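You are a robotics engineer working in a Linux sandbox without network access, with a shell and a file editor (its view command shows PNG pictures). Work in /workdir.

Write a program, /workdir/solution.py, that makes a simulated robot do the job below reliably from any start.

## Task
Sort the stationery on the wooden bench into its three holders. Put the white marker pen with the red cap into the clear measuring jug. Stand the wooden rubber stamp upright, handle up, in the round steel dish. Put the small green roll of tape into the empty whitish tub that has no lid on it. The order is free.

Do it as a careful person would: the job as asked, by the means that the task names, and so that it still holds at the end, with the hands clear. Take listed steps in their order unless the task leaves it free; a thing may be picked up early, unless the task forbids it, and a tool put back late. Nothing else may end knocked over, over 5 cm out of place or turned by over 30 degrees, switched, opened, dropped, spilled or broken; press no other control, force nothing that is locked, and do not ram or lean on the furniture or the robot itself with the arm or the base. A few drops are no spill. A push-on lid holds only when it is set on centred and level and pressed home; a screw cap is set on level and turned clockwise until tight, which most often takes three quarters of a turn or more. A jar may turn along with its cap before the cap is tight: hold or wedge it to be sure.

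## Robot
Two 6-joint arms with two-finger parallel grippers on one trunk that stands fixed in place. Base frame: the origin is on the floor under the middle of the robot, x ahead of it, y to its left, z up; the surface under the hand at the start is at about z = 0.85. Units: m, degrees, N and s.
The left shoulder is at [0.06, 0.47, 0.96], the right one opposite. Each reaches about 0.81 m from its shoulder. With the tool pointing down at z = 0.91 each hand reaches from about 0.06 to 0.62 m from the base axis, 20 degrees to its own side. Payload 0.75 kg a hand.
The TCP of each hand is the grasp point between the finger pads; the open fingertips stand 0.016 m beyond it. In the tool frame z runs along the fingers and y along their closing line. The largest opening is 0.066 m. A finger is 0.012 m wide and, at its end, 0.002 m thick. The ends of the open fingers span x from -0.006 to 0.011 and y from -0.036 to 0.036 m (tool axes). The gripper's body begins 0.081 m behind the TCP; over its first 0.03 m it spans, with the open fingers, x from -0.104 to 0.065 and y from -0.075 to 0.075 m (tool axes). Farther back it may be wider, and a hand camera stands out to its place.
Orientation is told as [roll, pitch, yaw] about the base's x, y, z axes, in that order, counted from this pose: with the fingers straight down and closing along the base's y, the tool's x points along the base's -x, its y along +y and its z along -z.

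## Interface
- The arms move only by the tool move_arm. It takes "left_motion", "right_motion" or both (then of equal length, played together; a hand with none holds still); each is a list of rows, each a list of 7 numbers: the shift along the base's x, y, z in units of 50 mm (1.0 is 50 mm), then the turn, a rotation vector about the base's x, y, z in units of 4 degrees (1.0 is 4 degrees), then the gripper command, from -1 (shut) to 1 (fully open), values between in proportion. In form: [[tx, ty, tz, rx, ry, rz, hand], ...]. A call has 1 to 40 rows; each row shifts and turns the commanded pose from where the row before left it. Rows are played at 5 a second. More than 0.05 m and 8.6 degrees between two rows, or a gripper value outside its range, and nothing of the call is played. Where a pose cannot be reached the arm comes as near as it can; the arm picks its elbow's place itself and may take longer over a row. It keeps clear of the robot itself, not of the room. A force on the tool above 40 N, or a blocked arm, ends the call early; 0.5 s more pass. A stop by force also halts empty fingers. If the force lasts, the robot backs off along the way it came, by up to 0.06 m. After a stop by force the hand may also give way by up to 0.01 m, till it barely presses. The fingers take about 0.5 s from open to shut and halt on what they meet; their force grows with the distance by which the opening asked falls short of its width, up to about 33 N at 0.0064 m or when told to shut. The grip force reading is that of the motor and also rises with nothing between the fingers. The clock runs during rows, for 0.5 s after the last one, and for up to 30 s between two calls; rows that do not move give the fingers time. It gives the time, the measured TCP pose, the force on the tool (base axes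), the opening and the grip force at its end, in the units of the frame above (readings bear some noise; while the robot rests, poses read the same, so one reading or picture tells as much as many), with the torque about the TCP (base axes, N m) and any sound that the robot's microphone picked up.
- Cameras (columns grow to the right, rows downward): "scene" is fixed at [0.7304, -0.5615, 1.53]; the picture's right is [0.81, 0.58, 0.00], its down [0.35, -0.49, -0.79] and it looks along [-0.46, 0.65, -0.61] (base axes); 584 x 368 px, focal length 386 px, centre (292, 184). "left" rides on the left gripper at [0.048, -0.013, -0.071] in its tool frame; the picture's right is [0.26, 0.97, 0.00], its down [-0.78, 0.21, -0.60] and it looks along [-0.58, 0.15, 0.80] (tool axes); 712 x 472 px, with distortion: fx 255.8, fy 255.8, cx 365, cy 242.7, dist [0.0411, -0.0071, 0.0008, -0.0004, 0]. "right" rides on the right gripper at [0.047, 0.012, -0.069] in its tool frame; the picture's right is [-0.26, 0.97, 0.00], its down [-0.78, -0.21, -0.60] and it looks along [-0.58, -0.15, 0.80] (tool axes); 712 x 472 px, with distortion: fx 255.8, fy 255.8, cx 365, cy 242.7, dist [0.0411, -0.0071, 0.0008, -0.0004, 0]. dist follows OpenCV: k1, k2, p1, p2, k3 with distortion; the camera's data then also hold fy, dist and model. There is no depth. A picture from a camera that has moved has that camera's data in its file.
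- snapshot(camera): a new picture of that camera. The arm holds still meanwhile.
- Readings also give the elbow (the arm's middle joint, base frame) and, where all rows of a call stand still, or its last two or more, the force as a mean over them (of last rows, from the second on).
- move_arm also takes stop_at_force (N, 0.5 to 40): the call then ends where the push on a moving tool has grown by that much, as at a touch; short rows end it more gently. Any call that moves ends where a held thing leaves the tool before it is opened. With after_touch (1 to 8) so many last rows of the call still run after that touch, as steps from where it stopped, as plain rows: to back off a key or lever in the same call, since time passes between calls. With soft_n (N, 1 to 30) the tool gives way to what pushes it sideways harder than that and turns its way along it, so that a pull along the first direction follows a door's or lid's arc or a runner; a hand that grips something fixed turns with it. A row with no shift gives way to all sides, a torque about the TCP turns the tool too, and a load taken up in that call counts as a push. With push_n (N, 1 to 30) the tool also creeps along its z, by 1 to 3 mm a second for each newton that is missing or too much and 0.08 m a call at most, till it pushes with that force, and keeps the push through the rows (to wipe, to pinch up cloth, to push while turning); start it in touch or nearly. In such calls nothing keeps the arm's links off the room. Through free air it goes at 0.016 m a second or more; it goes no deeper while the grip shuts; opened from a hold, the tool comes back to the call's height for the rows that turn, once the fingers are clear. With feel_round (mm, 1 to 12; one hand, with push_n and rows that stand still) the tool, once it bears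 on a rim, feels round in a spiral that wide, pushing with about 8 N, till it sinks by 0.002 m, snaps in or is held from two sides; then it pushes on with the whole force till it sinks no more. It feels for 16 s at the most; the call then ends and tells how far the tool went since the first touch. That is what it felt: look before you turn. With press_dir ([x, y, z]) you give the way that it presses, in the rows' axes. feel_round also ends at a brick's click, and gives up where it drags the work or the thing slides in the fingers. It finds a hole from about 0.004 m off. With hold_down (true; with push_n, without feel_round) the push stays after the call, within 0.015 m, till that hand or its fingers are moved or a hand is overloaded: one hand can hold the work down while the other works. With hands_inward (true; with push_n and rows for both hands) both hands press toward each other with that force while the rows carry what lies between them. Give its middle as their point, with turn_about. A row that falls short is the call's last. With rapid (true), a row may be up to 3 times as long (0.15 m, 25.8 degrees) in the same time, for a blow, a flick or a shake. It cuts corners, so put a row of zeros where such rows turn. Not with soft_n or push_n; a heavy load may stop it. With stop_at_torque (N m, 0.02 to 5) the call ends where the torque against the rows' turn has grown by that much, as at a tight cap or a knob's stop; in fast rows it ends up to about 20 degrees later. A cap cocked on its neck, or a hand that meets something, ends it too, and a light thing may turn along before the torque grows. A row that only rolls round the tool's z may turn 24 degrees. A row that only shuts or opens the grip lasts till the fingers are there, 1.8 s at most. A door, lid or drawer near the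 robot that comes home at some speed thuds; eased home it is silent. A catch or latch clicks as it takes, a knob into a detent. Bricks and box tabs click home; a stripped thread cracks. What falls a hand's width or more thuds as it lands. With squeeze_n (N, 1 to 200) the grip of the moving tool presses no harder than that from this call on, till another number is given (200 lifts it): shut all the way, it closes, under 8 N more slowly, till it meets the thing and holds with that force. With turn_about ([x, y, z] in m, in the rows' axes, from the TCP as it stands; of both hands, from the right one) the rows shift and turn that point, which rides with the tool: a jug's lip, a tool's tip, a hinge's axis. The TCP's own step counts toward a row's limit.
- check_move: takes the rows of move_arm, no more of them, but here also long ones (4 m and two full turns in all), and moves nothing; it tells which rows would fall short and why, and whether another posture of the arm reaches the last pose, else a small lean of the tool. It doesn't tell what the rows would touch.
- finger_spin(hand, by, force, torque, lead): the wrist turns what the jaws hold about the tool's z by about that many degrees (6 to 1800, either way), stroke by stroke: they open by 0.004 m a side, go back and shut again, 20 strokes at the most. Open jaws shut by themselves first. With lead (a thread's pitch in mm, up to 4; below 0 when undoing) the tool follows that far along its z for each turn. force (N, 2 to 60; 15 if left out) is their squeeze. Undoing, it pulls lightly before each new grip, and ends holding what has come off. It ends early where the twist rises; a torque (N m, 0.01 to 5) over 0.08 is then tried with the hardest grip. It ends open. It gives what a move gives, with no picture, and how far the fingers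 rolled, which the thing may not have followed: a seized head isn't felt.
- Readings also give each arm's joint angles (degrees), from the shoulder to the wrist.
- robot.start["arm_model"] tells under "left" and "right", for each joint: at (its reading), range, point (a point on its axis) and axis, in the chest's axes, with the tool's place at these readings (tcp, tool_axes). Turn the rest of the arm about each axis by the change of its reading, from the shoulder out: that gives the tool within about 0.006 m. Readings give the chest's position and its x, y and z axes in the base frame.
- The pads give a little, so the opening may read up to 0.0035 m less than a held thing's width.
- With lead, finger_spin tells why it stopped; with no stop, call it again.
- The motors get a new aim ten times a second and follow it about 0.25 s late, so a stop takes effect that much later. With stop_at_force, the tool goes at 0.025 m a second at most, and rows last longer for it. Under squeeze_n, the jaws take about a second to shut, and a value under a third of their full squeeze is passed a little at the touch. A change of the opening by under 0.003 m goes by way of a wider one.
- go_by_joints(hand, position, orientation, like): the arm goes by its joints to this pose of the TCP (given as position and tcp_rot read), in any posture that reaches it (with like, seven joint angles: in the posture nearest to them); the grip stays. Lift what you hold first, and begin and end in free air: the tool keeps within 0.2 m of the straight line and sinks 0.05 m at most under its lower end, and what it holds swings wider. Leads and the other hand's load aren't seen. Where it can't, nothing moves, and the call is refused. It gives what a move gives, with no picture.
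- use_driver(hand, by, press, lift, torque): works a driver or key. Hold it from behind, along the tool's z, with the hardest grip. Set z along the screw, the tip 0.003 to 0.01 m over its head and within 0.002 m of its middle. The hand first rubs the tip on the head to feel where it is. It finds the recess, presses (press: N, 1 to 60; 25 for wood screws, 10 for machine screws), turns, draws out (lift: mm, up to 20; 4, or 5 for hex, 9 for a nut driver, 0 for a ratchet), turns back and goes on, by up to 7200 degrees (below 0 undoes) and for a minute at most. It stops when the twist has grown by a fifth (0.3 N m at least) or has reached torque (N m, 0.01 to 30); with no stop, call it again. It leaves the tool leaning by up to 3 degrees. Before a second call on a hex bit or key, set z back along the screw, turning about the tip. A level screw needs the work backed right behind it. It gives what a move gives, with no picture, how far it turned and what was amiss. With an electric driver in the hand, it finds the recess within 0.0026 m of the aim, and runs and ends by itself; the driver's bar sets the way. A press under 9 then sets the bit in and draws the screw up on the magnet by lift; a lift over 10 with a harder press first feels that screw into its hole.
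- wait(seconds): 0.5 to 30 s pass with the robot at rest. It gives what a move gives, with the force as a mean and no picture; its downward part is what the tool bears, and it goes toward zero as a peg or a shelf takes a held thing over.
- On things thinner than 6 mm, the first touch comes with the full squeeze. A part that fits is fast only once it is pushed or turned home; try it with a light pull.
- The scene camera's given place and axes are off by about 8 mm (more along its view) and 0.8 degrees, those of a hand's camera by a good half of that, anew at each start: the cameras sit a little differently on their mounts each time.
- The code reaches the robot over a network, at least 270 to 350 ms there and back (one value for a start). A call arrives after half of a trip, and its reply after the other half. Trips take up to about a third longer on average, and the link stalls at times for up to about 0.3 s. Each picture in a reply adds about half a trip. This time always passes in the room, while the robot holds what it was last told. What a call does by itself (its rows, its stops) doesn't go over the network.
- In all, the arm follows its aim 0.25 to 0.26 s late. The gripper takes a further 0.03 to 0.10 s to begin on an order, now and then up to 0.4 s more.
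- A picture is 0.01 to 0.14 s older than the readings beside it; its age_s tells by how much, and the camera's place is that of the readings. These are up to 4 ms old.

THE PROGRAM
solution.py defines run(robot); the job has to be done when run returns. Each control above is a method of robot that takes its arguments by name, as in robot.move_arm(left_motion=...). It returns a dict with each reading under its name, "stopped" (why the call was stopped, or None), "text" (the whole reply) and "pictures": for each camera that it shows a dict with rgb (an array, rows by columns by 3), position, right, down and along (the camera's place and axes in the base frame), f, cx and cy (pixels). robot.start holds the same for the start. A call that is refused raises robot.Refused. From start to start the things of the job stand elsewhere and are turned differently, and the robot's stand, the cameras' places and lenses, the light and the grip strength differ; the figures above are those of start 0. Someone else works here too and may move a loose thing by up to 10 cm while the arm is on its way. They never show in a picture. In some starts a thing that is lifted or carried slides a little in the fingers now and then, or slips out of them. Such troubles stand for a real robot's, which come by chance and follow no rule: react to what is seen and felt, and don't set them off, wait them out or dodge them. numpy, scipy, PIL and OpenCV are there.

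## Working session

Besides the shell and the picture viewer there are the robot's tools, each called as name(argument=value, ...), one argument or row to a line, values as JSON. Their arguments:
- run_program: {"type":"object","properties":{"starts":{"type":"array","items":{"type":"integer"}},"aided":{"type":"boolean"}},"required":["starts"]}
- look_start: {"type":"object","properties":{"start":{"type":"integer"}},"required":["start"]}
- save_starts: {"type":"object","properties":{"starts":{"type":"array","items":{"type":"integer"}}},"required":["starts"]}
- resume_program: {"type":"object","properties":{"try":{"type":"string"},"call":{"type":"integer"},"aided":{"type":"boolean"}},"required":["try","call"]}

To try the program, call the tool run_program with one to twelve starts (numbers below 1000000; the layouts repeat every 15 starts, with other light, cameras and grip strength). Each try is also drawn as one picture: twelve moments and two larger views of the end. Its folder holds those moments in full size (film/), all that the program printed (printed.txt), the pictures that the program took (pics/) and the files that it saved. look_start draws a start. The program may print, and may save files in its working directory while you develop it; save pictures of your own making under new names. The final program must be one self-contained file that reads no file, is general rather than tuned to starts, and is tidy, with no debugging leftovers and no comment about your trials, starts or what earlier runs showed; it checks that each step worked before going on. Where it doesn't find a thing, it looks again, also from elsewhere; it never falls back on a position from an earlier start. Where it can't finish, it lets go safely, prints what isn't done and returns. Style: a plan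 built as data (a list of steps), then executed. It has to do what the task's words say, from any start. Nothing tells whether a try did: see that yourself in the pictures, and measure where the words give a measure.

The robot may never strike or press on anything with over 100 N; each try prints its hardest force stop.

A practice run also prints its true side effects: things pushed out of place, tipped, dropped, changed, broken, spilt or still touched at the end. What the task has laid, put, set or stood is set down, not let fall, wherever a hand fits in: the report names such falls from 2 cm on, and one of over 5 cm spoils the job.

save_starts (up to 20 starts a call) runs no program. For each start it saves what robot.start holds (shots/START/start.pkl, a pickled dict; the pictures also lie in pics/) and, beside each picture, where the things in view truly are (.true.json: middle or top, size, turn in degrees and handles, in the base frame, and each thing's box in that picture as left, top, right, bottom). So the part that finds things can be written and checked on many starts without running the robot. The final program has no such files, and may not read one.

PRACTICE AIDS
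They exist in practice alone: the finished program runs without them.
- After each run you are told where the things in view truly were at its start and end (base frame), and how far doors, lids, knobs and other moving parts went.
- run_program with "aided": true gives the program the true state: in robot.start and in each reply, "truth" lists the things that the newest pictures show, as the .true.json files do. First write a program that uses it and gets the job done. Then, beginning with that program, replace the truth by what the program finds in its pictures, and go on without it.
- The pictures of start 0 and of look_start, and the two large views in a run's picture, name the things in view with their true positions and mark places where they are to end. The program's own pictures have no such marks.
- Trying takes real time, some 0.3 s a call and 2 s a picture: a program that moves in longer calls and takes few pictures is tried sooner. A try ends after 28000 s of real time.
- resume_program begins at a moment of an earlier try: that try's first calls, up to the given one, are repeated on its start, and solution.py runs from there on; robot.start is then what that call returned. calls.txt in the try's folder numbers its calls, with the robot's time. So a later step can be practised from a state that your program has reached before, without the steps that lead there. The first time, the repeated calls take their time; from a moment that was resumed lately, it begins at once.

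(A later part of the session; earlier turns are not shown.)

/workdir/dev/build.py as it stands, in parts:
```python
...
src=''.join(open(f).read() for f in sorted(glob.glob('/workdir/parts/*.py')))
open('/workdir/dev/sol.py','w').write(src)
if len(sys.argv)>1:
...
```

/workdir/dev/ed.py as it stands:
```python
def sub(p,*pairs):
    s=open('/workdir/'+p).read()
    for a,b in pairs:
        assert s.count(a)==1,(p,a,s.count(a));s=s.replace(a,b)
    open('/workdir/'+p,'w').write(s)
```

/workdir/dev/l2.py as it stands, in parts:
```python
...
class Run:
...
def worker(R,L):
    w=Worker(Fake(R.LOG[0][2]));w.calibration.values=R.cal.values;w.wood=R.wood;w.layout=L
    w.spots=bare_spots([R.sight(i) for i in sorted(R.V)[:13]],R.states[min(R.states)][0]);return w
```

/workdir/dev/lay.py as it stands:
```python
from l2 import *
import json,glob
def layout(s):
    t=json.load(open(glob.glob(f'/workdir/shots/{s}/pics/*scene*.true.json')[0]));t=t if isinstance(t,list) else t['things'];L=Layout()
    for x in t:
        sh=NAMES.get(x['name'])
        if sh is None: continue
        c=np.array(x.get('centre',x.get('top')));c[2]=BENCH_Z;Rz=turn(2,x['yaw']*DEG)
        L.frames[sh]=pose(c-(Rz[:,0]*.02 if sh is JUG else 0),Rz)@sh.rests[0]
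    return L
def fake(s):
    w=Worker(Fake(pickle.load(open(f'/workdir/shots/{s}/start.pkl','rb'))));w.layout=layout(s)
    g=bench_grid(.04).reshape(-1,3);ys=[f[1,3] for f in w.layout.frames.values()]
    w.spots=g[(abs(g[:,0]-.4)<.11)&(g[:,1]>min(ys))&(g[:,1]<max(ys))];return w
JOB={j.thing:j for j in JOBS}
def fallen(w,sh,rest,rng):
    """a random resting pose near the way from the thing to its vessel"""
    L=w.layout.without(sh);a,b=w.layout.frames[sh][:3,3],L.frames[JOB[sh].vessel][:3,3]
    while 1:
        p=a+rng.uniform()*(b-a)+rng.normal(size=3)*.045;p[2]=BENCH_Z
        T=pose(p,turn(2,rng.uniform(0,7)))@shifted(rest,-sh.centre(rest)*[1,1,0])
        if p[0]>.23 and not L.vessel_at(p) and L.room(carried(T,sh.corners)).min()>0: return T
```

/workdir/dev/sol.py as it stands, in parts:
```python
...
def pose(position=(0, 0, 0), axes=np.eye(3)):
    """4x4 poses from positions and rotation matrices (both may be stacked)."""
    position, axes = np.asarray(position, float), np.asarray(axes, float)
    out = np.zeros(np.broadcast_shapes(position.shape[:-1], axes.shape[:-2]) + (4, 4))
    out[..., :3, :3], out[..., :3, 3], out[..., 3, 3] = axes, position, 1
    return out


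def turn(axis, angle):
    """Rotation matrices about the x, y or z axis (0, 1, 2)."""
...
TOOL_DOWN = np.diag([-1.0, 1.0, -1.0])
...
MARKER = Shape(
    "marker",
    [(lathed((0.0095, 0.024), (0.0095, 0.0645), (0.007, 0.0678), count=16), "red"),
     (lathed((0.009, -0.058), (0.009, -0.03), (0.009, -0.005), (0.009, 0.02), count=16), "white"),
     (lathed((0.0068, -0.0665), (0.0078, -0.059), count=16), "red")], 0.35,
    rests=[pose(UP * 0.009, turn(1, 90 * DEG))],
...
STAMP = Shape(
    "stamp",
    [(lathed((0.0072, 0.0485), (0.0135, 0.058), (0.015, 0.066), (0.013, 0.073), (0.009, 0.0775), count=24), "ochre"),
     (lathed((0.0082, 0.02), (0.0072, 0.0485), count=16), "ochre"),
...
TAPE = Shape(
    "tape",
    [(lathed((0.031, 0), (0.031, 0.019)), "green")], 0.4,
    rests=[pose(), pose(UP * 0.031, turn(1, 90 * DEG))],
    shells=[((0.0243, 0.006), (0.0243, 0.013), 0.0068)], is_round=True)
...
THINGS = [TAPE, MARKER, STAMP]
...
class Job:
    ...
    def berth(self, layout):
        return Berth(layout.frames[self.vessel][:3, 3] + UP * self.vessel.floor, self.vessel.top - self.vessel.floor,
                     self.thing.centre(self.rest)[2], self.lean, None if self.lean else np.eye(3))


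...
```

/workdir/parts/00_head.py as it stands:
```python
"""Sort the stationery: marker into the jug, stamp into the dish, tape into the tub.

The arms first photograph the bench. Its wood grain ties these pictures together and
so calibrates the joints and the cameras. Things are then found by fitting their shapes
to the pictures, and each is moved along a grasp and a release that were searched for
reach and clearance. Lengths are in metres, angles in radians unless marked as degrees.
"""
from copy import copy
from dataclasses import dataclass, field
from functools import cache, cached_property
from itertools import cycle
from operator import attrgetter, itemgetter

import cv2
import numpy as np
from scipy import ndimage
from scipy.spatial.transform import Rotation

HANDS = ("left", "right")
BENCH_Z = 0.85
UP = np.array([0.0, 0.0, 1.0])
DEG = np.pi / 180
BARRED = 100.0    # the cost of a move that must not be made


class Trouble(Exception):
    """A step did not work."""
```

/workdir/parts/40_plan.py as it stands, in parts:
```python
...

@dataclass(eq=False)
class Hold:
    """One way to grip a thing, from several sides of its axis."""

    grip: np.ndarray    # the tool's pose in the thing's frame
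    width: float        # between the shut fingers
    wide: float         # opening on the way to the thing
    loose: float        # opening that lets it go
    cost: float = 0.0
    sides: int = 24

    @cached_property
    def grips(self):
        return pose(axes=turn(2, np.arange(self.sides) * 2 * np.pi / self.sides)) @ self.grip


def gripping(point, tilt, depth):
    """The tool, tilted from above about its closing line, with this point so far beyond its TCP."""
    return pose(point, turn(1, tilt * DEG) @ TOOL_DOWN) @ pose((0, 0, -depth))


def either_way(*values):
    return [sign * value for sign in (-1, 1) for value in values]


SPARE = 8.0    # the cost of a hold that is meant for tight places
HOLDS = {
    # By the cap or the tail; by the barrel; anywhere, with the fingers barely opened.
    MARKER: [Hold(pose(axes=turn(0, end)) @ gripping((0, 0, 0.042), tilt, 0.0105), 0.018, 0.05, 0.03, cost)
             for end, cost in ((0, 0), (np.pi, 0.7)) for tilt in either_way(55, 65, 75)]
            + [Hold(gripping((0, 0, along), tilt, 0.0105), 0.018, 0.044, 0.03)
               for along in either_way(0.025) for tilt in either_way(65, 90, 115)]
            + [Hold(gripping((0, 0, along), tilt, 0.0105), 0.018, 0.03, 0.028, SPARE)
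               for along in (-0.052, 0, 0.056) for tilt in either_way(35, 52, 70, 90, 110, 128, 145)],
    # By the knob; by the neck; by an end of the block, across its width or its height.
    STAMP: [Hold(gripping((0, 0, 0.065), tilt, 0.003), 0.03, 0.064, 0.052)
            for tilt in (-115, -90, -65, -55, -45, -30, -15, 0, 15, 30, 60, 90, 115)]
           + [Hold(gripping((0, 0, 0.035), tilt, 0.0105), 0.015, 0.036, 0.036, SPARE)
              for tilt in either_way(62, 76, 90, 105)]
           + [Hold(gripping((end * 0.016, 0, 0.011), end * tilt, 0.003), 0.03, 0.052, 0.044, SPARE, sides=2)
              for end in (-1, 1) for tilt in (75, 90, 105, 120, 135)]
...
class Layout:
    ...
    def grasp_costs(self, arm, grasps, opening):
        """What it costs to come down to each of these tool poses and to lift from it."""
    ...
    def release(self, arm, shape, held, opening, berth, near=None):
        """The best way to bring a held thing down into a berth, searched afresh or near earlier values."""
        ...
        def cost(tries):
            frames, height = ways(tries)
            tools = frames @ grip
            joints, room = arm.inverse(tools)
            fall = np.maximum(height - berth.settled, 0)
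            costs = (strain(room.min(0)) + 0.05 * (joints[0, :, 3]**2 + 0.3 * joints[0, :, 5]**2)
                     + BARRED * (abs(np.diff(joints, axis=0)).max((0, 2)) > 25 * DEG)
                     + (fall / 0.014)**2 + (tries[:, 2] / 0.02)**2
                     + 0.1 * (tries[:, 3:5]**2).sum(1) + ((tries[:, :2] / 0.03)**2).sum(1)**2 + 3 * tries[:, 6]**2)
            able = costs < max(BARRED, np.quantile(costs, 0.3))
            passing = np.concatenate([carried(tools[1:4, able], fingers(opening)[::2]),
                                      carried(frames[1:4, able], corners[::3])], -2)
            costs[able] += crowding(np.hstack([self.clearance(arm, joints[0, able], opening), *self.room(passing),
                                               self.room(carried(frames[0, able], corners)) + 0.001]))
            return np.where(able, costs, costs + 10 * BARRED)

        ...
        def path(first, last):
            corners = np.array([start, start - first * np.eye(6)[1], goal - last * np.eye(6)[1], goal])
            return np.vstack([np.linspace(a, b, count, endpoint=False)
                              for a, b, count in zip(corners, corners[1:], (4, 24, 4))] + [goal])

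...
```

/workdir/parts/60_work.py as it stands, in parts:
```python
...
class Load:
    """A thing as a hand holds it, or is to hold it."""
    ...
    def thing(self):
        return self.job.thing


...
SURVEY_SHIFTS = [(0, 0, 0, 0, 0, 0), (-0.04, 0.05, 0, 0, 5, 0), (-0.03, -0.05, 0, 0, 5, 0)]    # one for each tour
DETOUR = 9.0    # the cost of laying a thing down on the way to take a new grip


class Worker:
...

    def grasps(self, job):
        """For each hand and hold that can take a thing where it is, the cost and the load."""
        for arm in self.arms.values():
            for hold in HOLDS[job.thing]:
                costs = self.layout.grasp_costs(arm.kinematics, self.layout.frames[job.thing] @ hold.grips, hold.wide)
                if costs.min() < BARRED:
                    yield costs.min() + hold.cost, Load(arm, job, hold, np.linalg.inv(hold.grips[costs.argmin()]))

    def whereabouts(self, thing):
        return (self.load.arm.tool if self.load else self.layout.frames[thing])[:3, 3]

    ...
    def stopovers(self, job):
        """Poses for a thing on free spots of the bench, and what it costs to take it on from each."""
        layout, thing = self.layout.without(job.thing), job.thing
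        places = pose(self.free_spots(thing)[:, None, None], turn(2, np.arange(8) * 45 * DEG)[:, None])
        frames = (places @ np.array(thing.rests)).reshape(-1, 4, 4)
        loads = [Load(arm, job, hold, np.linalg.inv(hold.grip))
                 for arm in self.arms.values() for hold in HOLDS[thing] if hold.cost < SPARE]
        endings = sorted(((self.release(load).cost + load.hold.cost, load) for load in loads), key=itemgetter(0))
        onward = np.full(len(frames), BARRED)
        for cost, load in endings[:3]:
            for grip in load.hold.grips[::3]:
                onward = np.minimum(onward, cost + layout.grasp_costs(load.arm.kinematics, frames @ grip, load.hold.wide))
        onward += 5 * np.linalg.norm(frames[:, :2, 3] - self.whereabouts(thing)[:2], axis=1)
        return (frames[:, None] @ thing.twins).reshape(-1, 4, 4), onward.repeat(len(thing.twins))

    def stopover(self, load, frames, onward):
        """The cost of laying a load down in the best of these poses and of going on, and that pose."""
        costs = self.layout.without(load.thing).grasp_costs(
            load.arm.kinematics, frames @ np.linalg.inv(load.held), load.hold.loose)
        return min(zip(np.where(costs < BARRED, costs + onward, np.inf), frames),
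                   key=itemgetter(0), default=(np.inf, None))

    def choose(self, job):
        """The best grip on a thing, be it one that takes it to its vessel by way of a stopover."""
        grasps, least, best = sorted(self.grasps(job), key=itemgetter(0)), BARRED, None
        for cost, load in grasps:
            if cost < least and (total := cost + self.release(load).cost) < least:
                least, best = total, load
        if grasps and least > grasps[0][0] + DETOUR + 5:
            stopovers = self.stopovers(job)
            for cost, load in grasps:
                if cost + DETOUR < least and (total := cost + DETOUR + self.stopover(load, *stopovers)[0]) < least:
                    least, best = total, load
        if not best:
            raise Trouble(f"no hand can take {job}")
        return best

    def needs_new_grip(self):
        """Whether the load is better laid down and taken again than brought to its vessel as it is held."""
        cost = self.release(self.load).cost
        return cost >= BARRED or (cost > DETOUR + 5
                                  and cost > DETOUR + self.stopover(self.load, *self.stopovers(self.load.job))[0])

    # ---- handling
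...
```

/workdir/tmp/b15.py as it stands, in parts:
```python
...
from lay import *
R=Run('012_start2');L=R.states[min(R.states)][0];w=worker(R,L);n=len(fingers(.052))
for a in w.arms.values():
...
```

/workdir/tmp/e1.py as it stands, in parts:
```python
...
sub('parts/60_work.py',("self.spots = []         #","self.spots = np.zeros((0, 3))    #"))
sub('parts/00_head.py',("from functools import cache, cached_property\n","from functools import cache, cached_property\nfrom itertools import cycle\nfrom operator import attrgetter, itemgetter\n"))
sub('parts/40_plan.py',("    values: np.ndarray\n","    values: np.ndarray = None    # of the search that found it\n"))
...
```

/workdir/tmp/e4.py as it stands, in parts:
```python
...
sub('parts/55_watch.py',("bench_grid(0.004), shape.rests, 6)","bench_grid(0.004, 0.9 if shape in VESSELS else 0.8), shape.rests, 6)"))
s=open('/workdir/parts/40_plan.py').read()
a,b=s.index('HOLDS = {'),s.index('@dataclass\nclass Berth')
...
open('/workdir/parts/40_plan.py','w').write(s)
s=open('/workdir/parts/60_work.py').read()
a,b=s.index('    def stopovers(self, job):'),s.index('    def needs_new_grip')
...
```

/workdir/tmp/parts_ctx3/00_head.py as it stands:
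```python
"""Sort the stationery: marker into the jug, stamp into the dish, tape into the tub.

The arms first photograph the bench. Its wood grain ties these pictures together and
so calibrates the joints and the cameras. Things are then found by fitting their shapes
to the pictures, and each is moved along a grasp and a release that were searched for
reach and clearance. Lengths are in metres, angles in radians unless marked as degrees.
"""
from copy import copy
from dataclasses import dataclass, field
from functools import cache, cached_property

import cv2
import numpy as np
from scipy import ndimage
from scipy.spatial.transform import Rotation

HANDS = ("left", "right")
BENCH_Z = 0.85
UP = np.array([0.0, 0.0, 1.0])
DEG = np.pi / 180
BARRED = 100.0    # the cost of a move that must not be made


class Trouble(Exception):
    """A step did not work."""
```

```bash
cd /workdir && export OMP_NUM_THREADS=1 OPENBLAS_NUM_THREADS=1 && python3 - <<'E'
import sys;sys.path.insert(0,'/workdir/dev')
from ed import sub
s=open('/workdir/parts/40_plan.py').read()
a,b=s.index('@dataclass(eq=False)\nclass Hold'),s.index('@dataclass\nclass Berth')
s=s[:a]+'''@dataclass(eq=False)
class Hold:
    """One way to grip a thing."""

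    grips: np.ndarray   # the poses that the tool may take for it, in the thing's frame
    width: float        # between the shut fingers
    wide: float         # opening on the way to the thing
    loose: float        # opening that lets it go
    cost: float = 0.0


def gripping(point, tilts, depth, rolled=0, sides=24):
    """Tool poses that have a point of a thing so far beyond their TCP, from several sides of its axis.

    The tool comes down that axis, is tilted about its closing line and rolled about the thing's x (degrees).
    """
    tools = pose(point, turn(0, rolled * DEG) @ turn(1, np.radians(tilts)) @ TOOL_DOWN) @ pose((0, 0, -depth))
    return (pose(axes=turn(2, np.arange(sides) * 2 * np.pi / sides))[:, None] @ tools).reshape(-1, 4, 4)


def either_way(*values):
    return [sign * value for sign in (-1, 1) for value in values]


SPARE = 8.0    # the cost of a hold that is meant for tight places
ALL_TILTS = either_way(*range(30, 160, 10))
HOLDS = {
    # By the cap or the tail; by the barrel; anywhere, with the fingers barely opened.
    MARKER: [Hold(gripping((0, 0, along), tilt, 0.0105, rolled), 0.018, 0.05, 0.03, cost)
             for along, rolled, cost in ((0.042, 0, 0), (-0.042, 180, 0.7)) for tilt in either_way(55, 65, 75)]
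            + [Hold(gripping((0, 0, along), tilt, 0.0105), 0.018, 0.044, 0.03, 0.7)
               for along in either_way(0.025) for tilt in either_way(65, 90, 115)]
            + [Hold(gripping((0, 0, along), ALL_TILTS, 0.0105), 0.018, 0.03, 0.028, SPARE)
               for along in (-0.052, 0, 0.056)],
    # By the knob; by the neck; by an end of the block, across its width or its height.
    STAMP: [Hold(gripping((0, 0, 0.065), tilt, 0.003), 0.03, 0.064, 0.052)
            for tilt in (-115, -90, -65, -55, -45, -30, -15, 0, 15, 30, 60, 90, 115)]
           + [Hold(gripping((0, 0, 0.065), ALL_TILTS, 0.006), 0.03, 0.046, 0.044, SPARE),
              Hold(gripping((0, 0, 0.035), either_way(*range(62, 110, 9)), 0.0105), 0.015, 0.036, 0.036, SPARE)]
           + [Hold(gripping((end * 0.016, 0, 0.011), end * np.arange(70, 165, 5), 0.003, sides=2),
                   0.03, 0.052, 0.044, SPARE) for end in (-1, 1)]
           + [Hold(gripping((end, 0, 0.01), range(-50, 51, 5), 0.005, rolled, sides=2), 0.02, 0.036, 0.032, SPARE)
              for end in either_way(0.021) for rolled in either_way(90)],
    # By the ring's wall; across its faces when it stands on edge.
    TAPE: [Hold(gripping((0, side, 0.012), tilt, 0.0105), 0.0135, 0.036, 0.023, abs(tilt) / 40)
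           for side in either_way(0.0243) for tilt in (-30, -15, 0, 15)]
          + [Hold(gripping((0, -side * 0.02, 0.0095), tilt, 0.003, side * 90), 0.019, 0.04, 0.029, abs(tilt) / 10)
             for side in (-1, 1) for tilt in range(-40, 41, 20)],
}


'''+s[b:]
open('/workdir/parts/40_plan.py','w').write(s)
s=open('/workdir/parts/60_work.py').read()
a,b=s.index('    def grasps(self, job):'),s.index('    def whereabouts')
s=s[:a]+'''    def grasp(self, arm, job, hold):
        """The cost of taking a thing where it is with a hold, and the load that this gives."""
        costs = self.layout.grasp_costs(arm.kinematics, self.layout.frames[job.thing] @ hold.grips, hold.wide)
        return costs.min() + hold.cost, Load(arm, job, hold, np.linalg.inv(hold.grips[costs.argmin()]))

'''+s[b:]
a,b=s.index('        grasps, least, best = sorted'),s.index('        if not best:')
s=s[:a]+'''        grasps, least, best = [], BARRED, None
        for hold, arm in product(HOLDS[job.thing], self.arms.values()):
            if hold.cost < least:
                cost, load = self.grasp(arm, job, hold)
                if cost < least:
                    grasps.append((cost, load))
                    least, best = min((least, best), (cost + self.release(load).cost, load), key=itemgetter(0))
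        grasps = [(cost + DETOUR, load) for cost, load in grasps if cost + DETOUR + WORTH_IT < least]
        stopovers = grasps and self.stopovers(job)
        for cost, load in grasps:
            least, best = min((least, best), (cost + self.stopover(load, *stopovers)[0], load), key=itemgetter(0))
'''+s[b:]
open('/workdir/parts/60_work.py','w').write(s)
sub('parts/60_work.py',("np.linalg.inv(hold.grip))","np.linalg.inv(hold.grips[0]))"),
('''        return cost >= BARRED or (cost > DETOUR + 5
                                  and cost > DETOUR + self.stopover(self.load, *self.stopovers(self.load.job))[0])
''','''        if DETOUR + WORTH_IT < cost < BARRED:
            return cost > DETOUR + WORTH_IT + self.stopover(self.load, *self.stopovers(self.load.job))[0]
        return cost >= BARRED
'''),
('''DETOUR = 9.0    # the cost of laying a thing down on the way to take a new grip
''','''DETOUR = 14.0    # the cost of laying a thing down on the way to take a new grip
'''))
s=open('/workdir/parts/60_work.py').read().replace(' + WORTH_IT','');open('/workdir/parts/60_work.py','w').write(s)
sub('parts/00_head.py',("import cycle\n","import cycle, product\n"))
E
python3 dev/build.py; cat > tmp/b16.py <<'E'
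import sys,time;sys.path.insert(0,'/workdir/dev')
from lay import *
def show(w,sh):
    t=time.time()
    try: l=w.choose(JOB[sh]);return f"{sh.name} {l.arm.hand[0]}{HOLDS[sh].index(l.hold)} g{w.grasp(l.arm,l.job,l.hold)[0]:.1f} r{w.release(l).cost:.1f} {time.time()-t:.0f}s"
    except Trouble as e: return str(e)
if sys.argv[1]=='0':
    R=Run('012_start2');print(show(worker(R,R.states[min(R.states)][0]),STAMP))
for s in map(int,sys.argv[1:]):
    w=fake(s);print(s,[show(w,sh) for sh in THINGS],flush=True)
E
(python3 tmp/b16.py 0 1 2 3 4 5 6  > tmp/o1 & python3 tmp/b16.py 7 8 9 10 11 12 13 14 > tmp/o2; wait); cat tmp/o1 tmp/o2
```

```text
stamp l20 g11.9 r41.2 4s
0 ['tape r6 g0.2 r4.9 2s', 'marker l3 g0.5 r0.5 3s', 'stamp r4 g0.2 r0.0 2s']
1 ['tape r6 g0.2 r4.9 2s', 'marker l5 g0.2 r6.2 5s', 'stamp l3 g0.2 r0.0 1s']
2 ['tape r6 g0.2 r6.6 2s', 'marker l3 g0.4 r0.5 5s', 'stamp l5 g0.0 r0.0 1s']
3 ['tape r6 g0.2 r5.2 2s', 'marker l4 g0.0 r2.9 2s', 'stamp r4 g0.0 r0.0 1s']
4 ['tape r6 g0.2 r5.2 2s', 'marker l3 g0.4 r0.5 5s', 'stamp r4 g0.0 r0.0 1s']
5 ['tape r3 g1.2 r5.0 1s', 'marker l9 g1.1 r0.5 6s', 'stamp r4 g0.2 r0.0 2s']
6 ['tape l6 g0.2 r5.0 2s', 'marker l3 g0.5 r0.5 5s', 'stamp l6 g0.0 r0.0 1s']
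7 ['tape r6 g0.2 r5.3 2s', 'marker l5 g0.1 r4.4 4s', 'stamp l4 g0.2 r0.0 1s']
8 ['tape r6 g0.2 r5.0 2s', 'marker l21 g0.9 r4.1 3s', 'stamp l5 g0.0 r0.0 1s']
9 ['tape r6 g0.2 r4.9 2s', 'marker l3 g0.4 r0.5 5s', 'stamp r5 g0.0 r0.0 1s']
10 ['tape r6 g0.2 r4.9 2s', 'marker l3 g0.4 r0.5 3s', 'stamp r4 g0.0 r0.0 1s']
11 ['tape r6 g0.2 r4.9 2s', 'marker l7 g0.8 r4.9 4s', 'stamp r6 g0.0 r0.0 1s']
12 ['tape r5 g1.2 r13.8 6s', 'marker l10 g0.7 r1.1 3s', 'stamp l4 g0.2 r0.0 1s']
13 ['tape r6 g0.2 r4.9 2s', 'marker l3 g0.4 r0.5 2s', 'stamp r5 g0.0 r0.0 1s']
14 ['tape r6 g0.2 r5.2 2s', 'marker l3 g0.4 r0.6 6s', 'stamp l5 g0.0 r0.0 1s']
```

```bash
cd /workdir && export OMP_NUM_THREADS=1 OPENBLAS_NUM_THREADS=1 && python3 - <<'E'
import sys;sys.path.insert(0,'/workdir/dev')
from ed import sub
sub('parts/40_plan.py',("(fall / 0.014)**2","(fall / (0.014 if berth.lean else 0.003))**2"))
E
python3 dev/build.py; python3 tmp/b16.py 0; cat dev/x4.py dev/am.py > tmp/x.py && python3 dev/build.py tmp/x.py
```

```text
no hand can take the stamp into the dish
0 ['tape r6 g0.2 r4.9 2s', 'marker l3 g0.5 r0.5 3s', 'stamp r4 g0.2 r0.0 2s']
```

resume_program(
  try="011_start2",
  call=49,
  aided=true,
)

```text
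start 2: the program ran to its end; ended at 1071 s after 353 calls; force stops 0; side effects: stamp tipped; picture: runs/013_start2/film.png
truly, at the start (base frame, m): marker pen middle [0.285, 0.151, 0.859], turned -155.0 degrees; sample jug middle [0.515, 0.19, 0.922], turned 0.0 degrees; tested stamp middle [0.441, -0.024, 0.889], turned 56.0 degrees; parts dish top [0.568, 0.024, 0.864], turned 87.0 degrees; insulating tape middle [0.264, -0.105, 0.859], turned 114.0 degrees; returns tub middle [0.516, -0.14, 0.9], turned -170.0 degrees; parts scale tare button middle [0.564, 0.455, 0.869], slid to -0.0 (shut 0.0, open 0.002)
truly, at the end (base frame, m): marker pen middle [0.504, 0.188, 0.909], turned -73.0 degrees; sample jug middle [0.515, 0.19, 0.922], turned 0.0 degrees; tested stamp middle [0.452, 0.11, 0.875], turned -108.0 degrees; parts dish top [0.568, 0.024, 0.864], turned 87.0 degrees; insulating tape middle [0.512, -0.144, 0.863], turned 81.0 degrees; returns tub middle [0.516, -0.14, 0.9], turned -170.0 degrees
truly, parts that move: parts scale tare button slides from 0 (shut) to 2 (open) mm: -0 at the start, -0 to -0 on the way, -0 at the end; degreaser spray trigger turns from 0 (shut) to 20 (open) degrees: -0 at the start, -0 to -0 on the way, -0 at the end
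sort the stamp into the dish failed: no hand can take the stamp into the dish
sort the stamp into the dish failed: no hand can take the stamp into the dish
sort the stamp into the dish failed: no hand can take the stamp into the dish
sort the stamp into the dish failed: no hand can take the stamp into the dish
sort the stamp into the dish failed: no hand can take the stamp into the dish
sort the stamp into the dish failed: no hand can take the stamp into the dish
Not done: the stamp into the dish
Done: the tape into the tub
Done: the marker into the jug
```

```bash
cd /workdir && ls && wc -l parts/*
```

```text
dev
parts
pics
runs
shots
solution.py
start0
tmp
   27 parts/00_head.py
  134 parts/10_geom.py
  163 parts/15_shapes.py
  165 parts/20_view.py
  247 parts/30_find.py
  213 parts/40_plan.py
   81 parts/50_arm.py
  106 parts/55_watch.py
  474 parts/60_work.py
 1610 total
```

```bash
cd /workdir && cat parts/00_head.py parts/10_geom.py parts/15_shapes.py
```

```text
"""Sort the stationery: marker into the jug, stamp into the dish, tape into the tub.

The arms first photograph the bench. Its wood grain ties these pictures together and
so calibrates the joints and the cameras. Things are then found by fitting their shapes
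to the pictures, and each is moved along a grasp and a release that were searched for
reach and clearance. Lengths are in metres, angles in radians unless marked as degrees.
"""
from copy import copy
from dataclasses import dataclass, field
from functools import cache, cached_property
from itertools import cycle, product
from operator import attrgetter, itemgetter

import cv2
import numpy as np
from scipy import ndimage
from scipy.spatial.transform import Rotation

HANDS = ("left", "right")
BENCH_Z = 0.85
UP = np.array([0.0, 0.0, 1.0])
DEG = np.pi / 180
BARRED = 100.0    # the cost of a move that must not be made


class Trouble(Exception):
    """A step did not work."""


# ---------------------------------------------------------------- geometry

def pose(position=(0, 0, 0), axes=np.eye(3)):
    """4x4 poses from positions and rotation matrices (both may be stacked)."""
    position, axes = np.asarray(position, float), np.asarray(axes, float)
    out = np.zeros(np.broadcast_shapes(position.shape[:-1], axes.shape[:-2]) + (4, 4))
    out[..., :3, :3], out[..., :3, 3], out[..., 3, 3] = axes, position, 1
    return out


def turn(axis, angle):
    """Rotation matrices about the x, y or z axis (0, 1, 2)."""
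    angle = np.asarray(angle, float)
    i, j = (axis + 1) % 3, (axis + 2) % 3
    out = np.zeros(angle.shape + (3, 3))
    out[..., axis, axis] = 1
    out[..., i, i] = out[..., j, j] = np.cos(angle)
    out[..., j, i], out[..., i, j] = np.sin(angle), -np.sin(angle)
    return out


def nudge(six):
    """The pose given by a rotation vector and a shift."""
    return pose(six[3:], Rotation.from_rotvec(six[:3]).as_matrix())


def carried(frame, points):
    """Points given in a frame (or in stacked frames), seen from outside it."""
    return points @ np.swapaxes(frame[..., :3, :3], -1, -2) + frame[..., None, :3, 3]


def shifted(frame, by):
    out = np.array(frame)
    out[..., :3, 3] += by
    return out


def rotation_between(first, second):
    """Rotation vectors, in base axes, that turn the first poses into the second."""
    return Rotation.from_matrix(second[..., :3, :3] @ np.swapaxes(first[..., :3, :3], -1, -2)).as_rotvec()


def line(first, second, count):
    """Poses on the straight way between two poses, both included."""
    part = np.linspace(0, 1, count)[:, None]
    axes = Rotation.from_rotvec(part * rotation_between(first, second)).as_matrix() @ first[:3, :3]
    return pose(first[:3, 3] + part * (second[:3, 3] - first[:3, 3]), axes)


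def unit(vector):
    return vector / np.maximum(np.linalg.norm(vector, axis=-1, keepdims=True), 1e-12)


def around(count):
    """Level unit vectors, evenly spread."""
    angle = np.arange(count) * 2 * np.pi / count
    return np.stack([np.cos(angle), np.sin(angle), np.zeros(count)], -1)


TOOL_DOWN = np.diag([-1.0, 1.0, -1.0])


def tool_axes(heading, lean, roll=0.0):
    """The tool with its fingers leaning from straight down toward a heading, rolled about them."""
    return turn(2, heading) @ turn(1, -np.asarray(lean)) @ turn(2, roll) @ TOOL_DOWN


class Kinematics:
    """An arm with a spherical wrist, measured from the robot's own arm model."""

    MOVING = [0, 1, 3, 4, 5, 6]
    WRIST_TO_TOOL = np.array([[0.0, 0, 1], [0, 1, 0], [-1, 0, 0]])
    LEAST_BEND = 16 * DEG

    def __init__(self, start, hand):
        model = start["arm_model"][hand]
        points = np.array(model["point"])
        upper = points[3] - points[1]
        self.base = pose(points[1] + start["chest position"])
        self.offsets = np.zeros(6)
        self.upper = np.linalg.norm(upper)
        self.fore = np.linalg.norm(points[5] - points[3])
        self.hand = np.linalg.norm(model["tcp"] - points[5])
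        outward = np.cross(model["axis"][1], UP)
        self.kink = np.arctan2(upper @ outward, upper[2]) - model["at"][1] * DEG
        mirror = np.sign(model["axis"][0][2])
        self.signs = np.array([mirror, 1, 1, mirror, 1, mirror])
        self.limits = (np.array(model["range"])[self.MOVING] + [5, -5]) * DEG

    @property
    def shoulder(self):
        return self.base[:3, 3]

    def corrected(self, offsets, twist):
        """The same arm with offsets on its joint readings and a slightly displaced base."""
        arm = copy(self)
        arm.offsets, arm.base = offsets, self.base @ nudge(twist)
        return arm

    def links(self, joints):
        """The elbow, the wrist and the tool's pose."""
        q = np.moveaxis((joints + self.offsets) * self.signs, -1, 0)
        swing = self.base[:3, :3] @ turn(2, q[0])
        elbow = self.shoulder + (swing @ turn(1, q[1] + self.kink))[..., 2] * self.upper
        forearm = swing @ turn(1, q[1] + q[2] - np.pi / 2)
        wrist = elbow + forearm[..., 0] * self.fore
        axes = forearm @ turn(0, q[3]) @ turn(1, q[4]) @ turn(0, q[5]) @ self.WRIST_TO_TOOL
        return elbow, wrist, pose(wrist + axes[..., 2] * self.hand, axes)

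    def forward(self, joints):
        return self.links(joints)[2]

    def inverse(self, tool):
        """Joints (elbow up, wrist not flipped) and how far they are inside their limits."""
        tool = np.linalg.inv(self.base) @ tool
        wrist = tool[..., :3, 3] - tool[..., :3, 2] * self.hand
        span = np.linalg.norm(wrist, axis=-1)
        cosine = (span**2 - self.upper**2 - self.fore**2) / (2 * self.upper * self.fore)
        bend = np.arccos(np.clip(cosine, -1, 1))
        lift = np.arctan2(self.fore * np.sin(bend), self.upper + self.fore * np.cos(bend))
        swing = np.arctan2(wrist[..., 1], wrist[..., 0])
        shoulder = np.arccos(wrist[..., 2] / span) - lift - self.kink
        elbow = bend + self.kink
        forearm = turn(2, swing) @ turn(1, shoulder + elbow - np.pi / 2)
        rest = np.swapaxes(forearm, -1, -2) @ tool[..., :3, :3] @ self.WRIST_TO_TOOL.T
        pitch = np.arccos(np.clip(rest[..., 0, 0], -1, 1))
        joints = self.signs * np.stack([
            swing, shoulder, elbow, np.arctan2(rest[..., 1, 0], -rest[..., 2, 0]),
            pitch, np.arctan2(rest[..., 0, 1], rest[..., 0, 2])], -1) - self.offsets
        room = np.minimum(joints - self.limits[:, 0], self.limits[:, 1] - joints).min(-1)
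        stretch = 3 * (np.cos(self.LEAST_BEND) - cosine)
        return joints, np.minimum(room, np.minimum(stretch, pitch - 8 * DEG))


# ---------------------------------------------------------------- shapes

def lathed(*rings, count=32):
    """Corners of a solid of revolution about z, from its (radius, height) rings."""
    return np.vstack([around(count) * radius + UP * z for radius, z in rings])


def block(xs, ys, zs, step=1.0):
    """Points on the faces of a box, no farther apart than step."""
    lines = [np.linspace(low, high, int((high - low) / step) + 2) for low, high in (xs, ys, zs)]
    points = np.stack(np.meshgrid(*lines), -1).reshape(-1, 3)
    return points[((points == points.min(0)) | (points == points.max(0))).any(1)]


def segment_distance(points, first, second):
    first, way = np.asarray(first), np.subtract(second, first)
    offset = points - first
    offset = offset - np.clip(offset @ way / (way @ way), 0, 1)[..., None] * way
    return np.sqrt(np.einsum("...i,...i", offset, offset))


@dataclass(eq=False)
class Shape:
    """What a thing looks like and what room it takes, in its own frame (z along its axis)."""

    name: str
    pieces: list            # convex pieces as (corners, colour)
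    least_score: float      # of its outline in the pictures, to count as seen
    rests: list = field(default_factory=lambda: [pose()])    # its poses on a level surface
    leanings: list = field(default_factory=list)  # further poses that it takes inside a vessel
    marks: list = field(default_factory=list)     # flat patches as (corners, colour, outward normal)
    shells: list = field(default_factory=list)    # (radius, z) to (radius, z), and half thickness
    rods: list = field(default_factory=list)      # point to point, and radius
    is_round: bool = False
    floor: float = None        # of a vessel: the height of its floor
    wall: np.ndarray = None    # of an opaque vessel: the corners of its foot, then those of its rim

    @cached_property
    def corners(self):
        return np.vstack([corners for corners, _ in self.pieces])

    @cached_property
    def middle(self):
        return (self.corners.max(0) + self.corners.min(0)) / 2

    @cached_property
    def top(self):
        return self.corners[:, 2].max()

    @cached_property
    def spacing(self):
        return np.ptp(self.corners, axis=0).prod() ** (1 / 3) / 20 + 0.003

    @cached_property
    def twins(self):
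        """Turns about its axis that change nothing but where its marks are."""
        return pose(axes=turn(2, [0, np.pi] if self.marks else [0]))

    def centre(self, frame):
        return carried(frame, self.middle[None])[..., 0, :]

    def contains(self, frame, point):
        """Whether a point lies within the rim of this vessel, seen from above."""
        return np.linalg.norm((point - frame[:3, 3])[:2]) < self.shells[0][1][0]

    def showing(self, toward):
        """Its pieces, and those of its marks that face a direction."""
        return self.pieces + [(corners, colour) for corners, colour, normal in self.marks if toward @ normal > 0.3]

    def solids(self, frame):
        return [carried(frame, corners) for corners, _ in self.pieces]

    def distance(self, points):
        profile = np.stack([np.hypot(points[..., 0], points[..., 1]), points[..., 2]], -1)
        return np.min([segment_distance(profile, a, b) - half for a, b, half in self.shells]
                      + [segment_distance(points, a, b) - radius for a, b, radius in self.rods], axis=0)


MARKER = Shape(
    "marker",
    [(lathed((0.0095, 0.024), (0.0095, 0.0645), (0.007, 0.0678), count=16), "red"),
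     (lathed((0.009, -0.058), (0.009, -0.03), (0.009, -0.005), (0.009, 0.02), count=16), "white"),
     (lathed((0.0068, -0.0665), (0.0078, -0.059), count=16), "red")], 0.35,
    rests=[pose(UP * 0.009, turn(1, 90 * DEG))],
    leanings=[pose(UP * 0.055, turn(1, tilt * DEG)) for tilt in (40, 140)],
    rods=[((0, 0, -0.06), (0, 0, 0.06), 0.0095)])
STAMP = Shape(
    "stamp",
    [(lathed((0.0072, 0.0485), (0.0135, 0.058), (0.015, 0.066), (0.013, 0.073), (0.009, 0.0775), count=24), "ochre"),
     (lathed((0.0082, 0.02), (0.0072, 0.0485), count=16), "ochre"),
     (block((-0.031, 0.031), (-0.0145, 0.0145), (0.0025, 0.02), 0.018), "ochre")], 0.2,
    rests=[pose(), pose(UP * 0.015, turn(0, 90 * DEG)), pose(UP * 0.0355, turn(1, 106 * DEG))],
    leanings=[pose(UP * 0.014, turn(0, 66 * DEG)), pose(UP * 0.03, turn(1, 75 * DEG))],
    marks=[(block((-0.027, 0.027), (0.0145, 0.0145), (0.0055, 0.017)), "grey", (0, 1, 0)),
           (block((-0.028, 0.028), (-0.012, 0.012), (0, 0)), "navy", (0, 0, -1))],
    rods=[((0, 0, 0.02), (0, 0, 0.05), 0.008), ((0, 0, 0.063), (0, 0, 0.065), 0.015),
          ((-0.023, -0.006, 0.01), (0.023, -0.006, 0.01), 0.011), ((-0.023, 0.006, 0.01), (0.023, 0.006, 0.01), 0.011)])
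TAPE = Shape(
    "tape",
    [(lathed((0.031, 0), (0.031, 0.019)), "green")], 0.4,
    rests=[pose(), pose(UP * 0.031, turn(1, 90 * DEG))],
    shells=[((0.0243, 0.006), (0.0243, 0.013), 0.0068)], is_round=True)
JUG = Shape(
    "jug",
    [(lathed((0.05, 0), (0.0603, 0.1445)), "haze"),
     (block((0.06, 0.096), (-0.01, 0.01), (0.122, 0.132), 0.012), "haze"),
     (block((0.09, 0.1), (-0.01, 0.01), (0.051, 0.122), 0.022), "haze")], 0.16,
    shells=[((0.0485, 0), (0.0587, 0.1435), 0.0015)],
    rods=[((0.07, 0, 0.122), (0.092, 0, 0.122), 0.012), ((0.092, 0, 0.122), (0.094, 0, 0.05), 0.012),
          ((-0.062, 0, 0.125), (-0.068, 0, 0.141), 0.004)], floor=0.004)
DISH = Shape(
    "dish",
    [(lathed((0.0757, 0.0415)), "grey")], 0.45,
    shells=[((0.058, 0.003), (0.0735, 0.04), 0.002)], is_round=True,
    floor=0.014, wall=lathed((0.06, 0), (0.0757, 0.0415)))
TUB = Shape(
    "tub",
    [(lathed((0.0453, 0), (0.0532, 0.1)), "grey")], 0.45,
    shells=[((0.0443, 0), (0.0515, 0.099), 0.0012)], is_round=True,
    floor=0.0035, wall=lathed((0.0453, 0), (0.0532, 0.1)))
VESSELS = [TUB, DISH, JUG]
THINGS = [TAPE, MARKER, STAMP]

FULL_OPENING = 0.066
# Sections of a finger: z, half its width, and its inner and outer face from where the tip grips.
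FINGER = np.array([(0.016, 0.006, 0.0, 0.003), (0.0, 0.0095, 0.002, 0.009), (-0.02, 0.016, 0.003, 0.018),
                   (-0.04, 0.023, 0.005, 0.025), (-0.051, 0.028, 0.006, 0.027), (-0.06, 0.021, 0.005, 0.027),
                   (-0.074, 0.02, 0.005, 0.027)])
# Boxes in the tool's frame: the fingers' rail, the bracket and the box on it, the motor, the camera.
HAND_BOXES = [((-0.036, 0.021), (-0.076, 0.076), (-0.11, -0.075)),
              ((-0.06, -0.036), (-0.015, 0.015), (-0.135, -0.095)),
              ((-0.122, -0.06), (-0.028, 0.028), (-0.155, -0.081)),
              ((-0.03, 0.03), (-0.035, 0.035), (-0.22, -0.11)),
              ((0.021, 0.065), (-0.03, 0.03), (-0.11, -0.066))]
HAND_POINTS = np.vstack([block(*box, step=0.013) for box in HAND_BOXES])
HAND_POINTS = HAND_POINTS[(HAND_POINTS[:, 2] > -0.1) | (np.arange(len(HAND_POINTS)) % 3 == 0)]
ARM_RADIUS = 0.045


def finger_points(opening, side):
    """Points along the four edges of one finger."""
    z = np.unique(np.concatenate([FINGER[:, 0], np.arange(-0.07, 0.016, 0.006)]))
    half, inner, outer = (np.interp(z, FINGER[::-1, 0], FINGER[::-1, k]) for k in (1, 2, 3))
    return np.vstack([np.column_stack([edge * half, side * (opening / 2 + face), z])
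                      for edge in (-1, 1) for face in (inner, outer)])


@cache
def fingers(opening):
    return np.vstack([finger_points(opening, side) for side in (-1, 1)])


def robot_parts(kinematics, joints, opening, own_camera):
    """Convex solids that cover an arm; its own camera sees only the fingers."""
    elbow, wrist, tool = kinematics.links(joints)
    parts = [finger_points(opening, side) for side in (-1, 1)]
    if own_camera:
        return [carried(tool, part) for part in parts]
    ball = lathed((0.7, -0.7), (1, 0), (0.7, 0.7), count=8) * ARM_RADIUS
    return ([carried(tool, part) for part in parts + [block(*box) for box in HAND_BOXES]]
            + [np.vstack([ball + first, ball + second]) for first, second in ((kinematics.shoulder, elbow), (elbow, wrist))])
```

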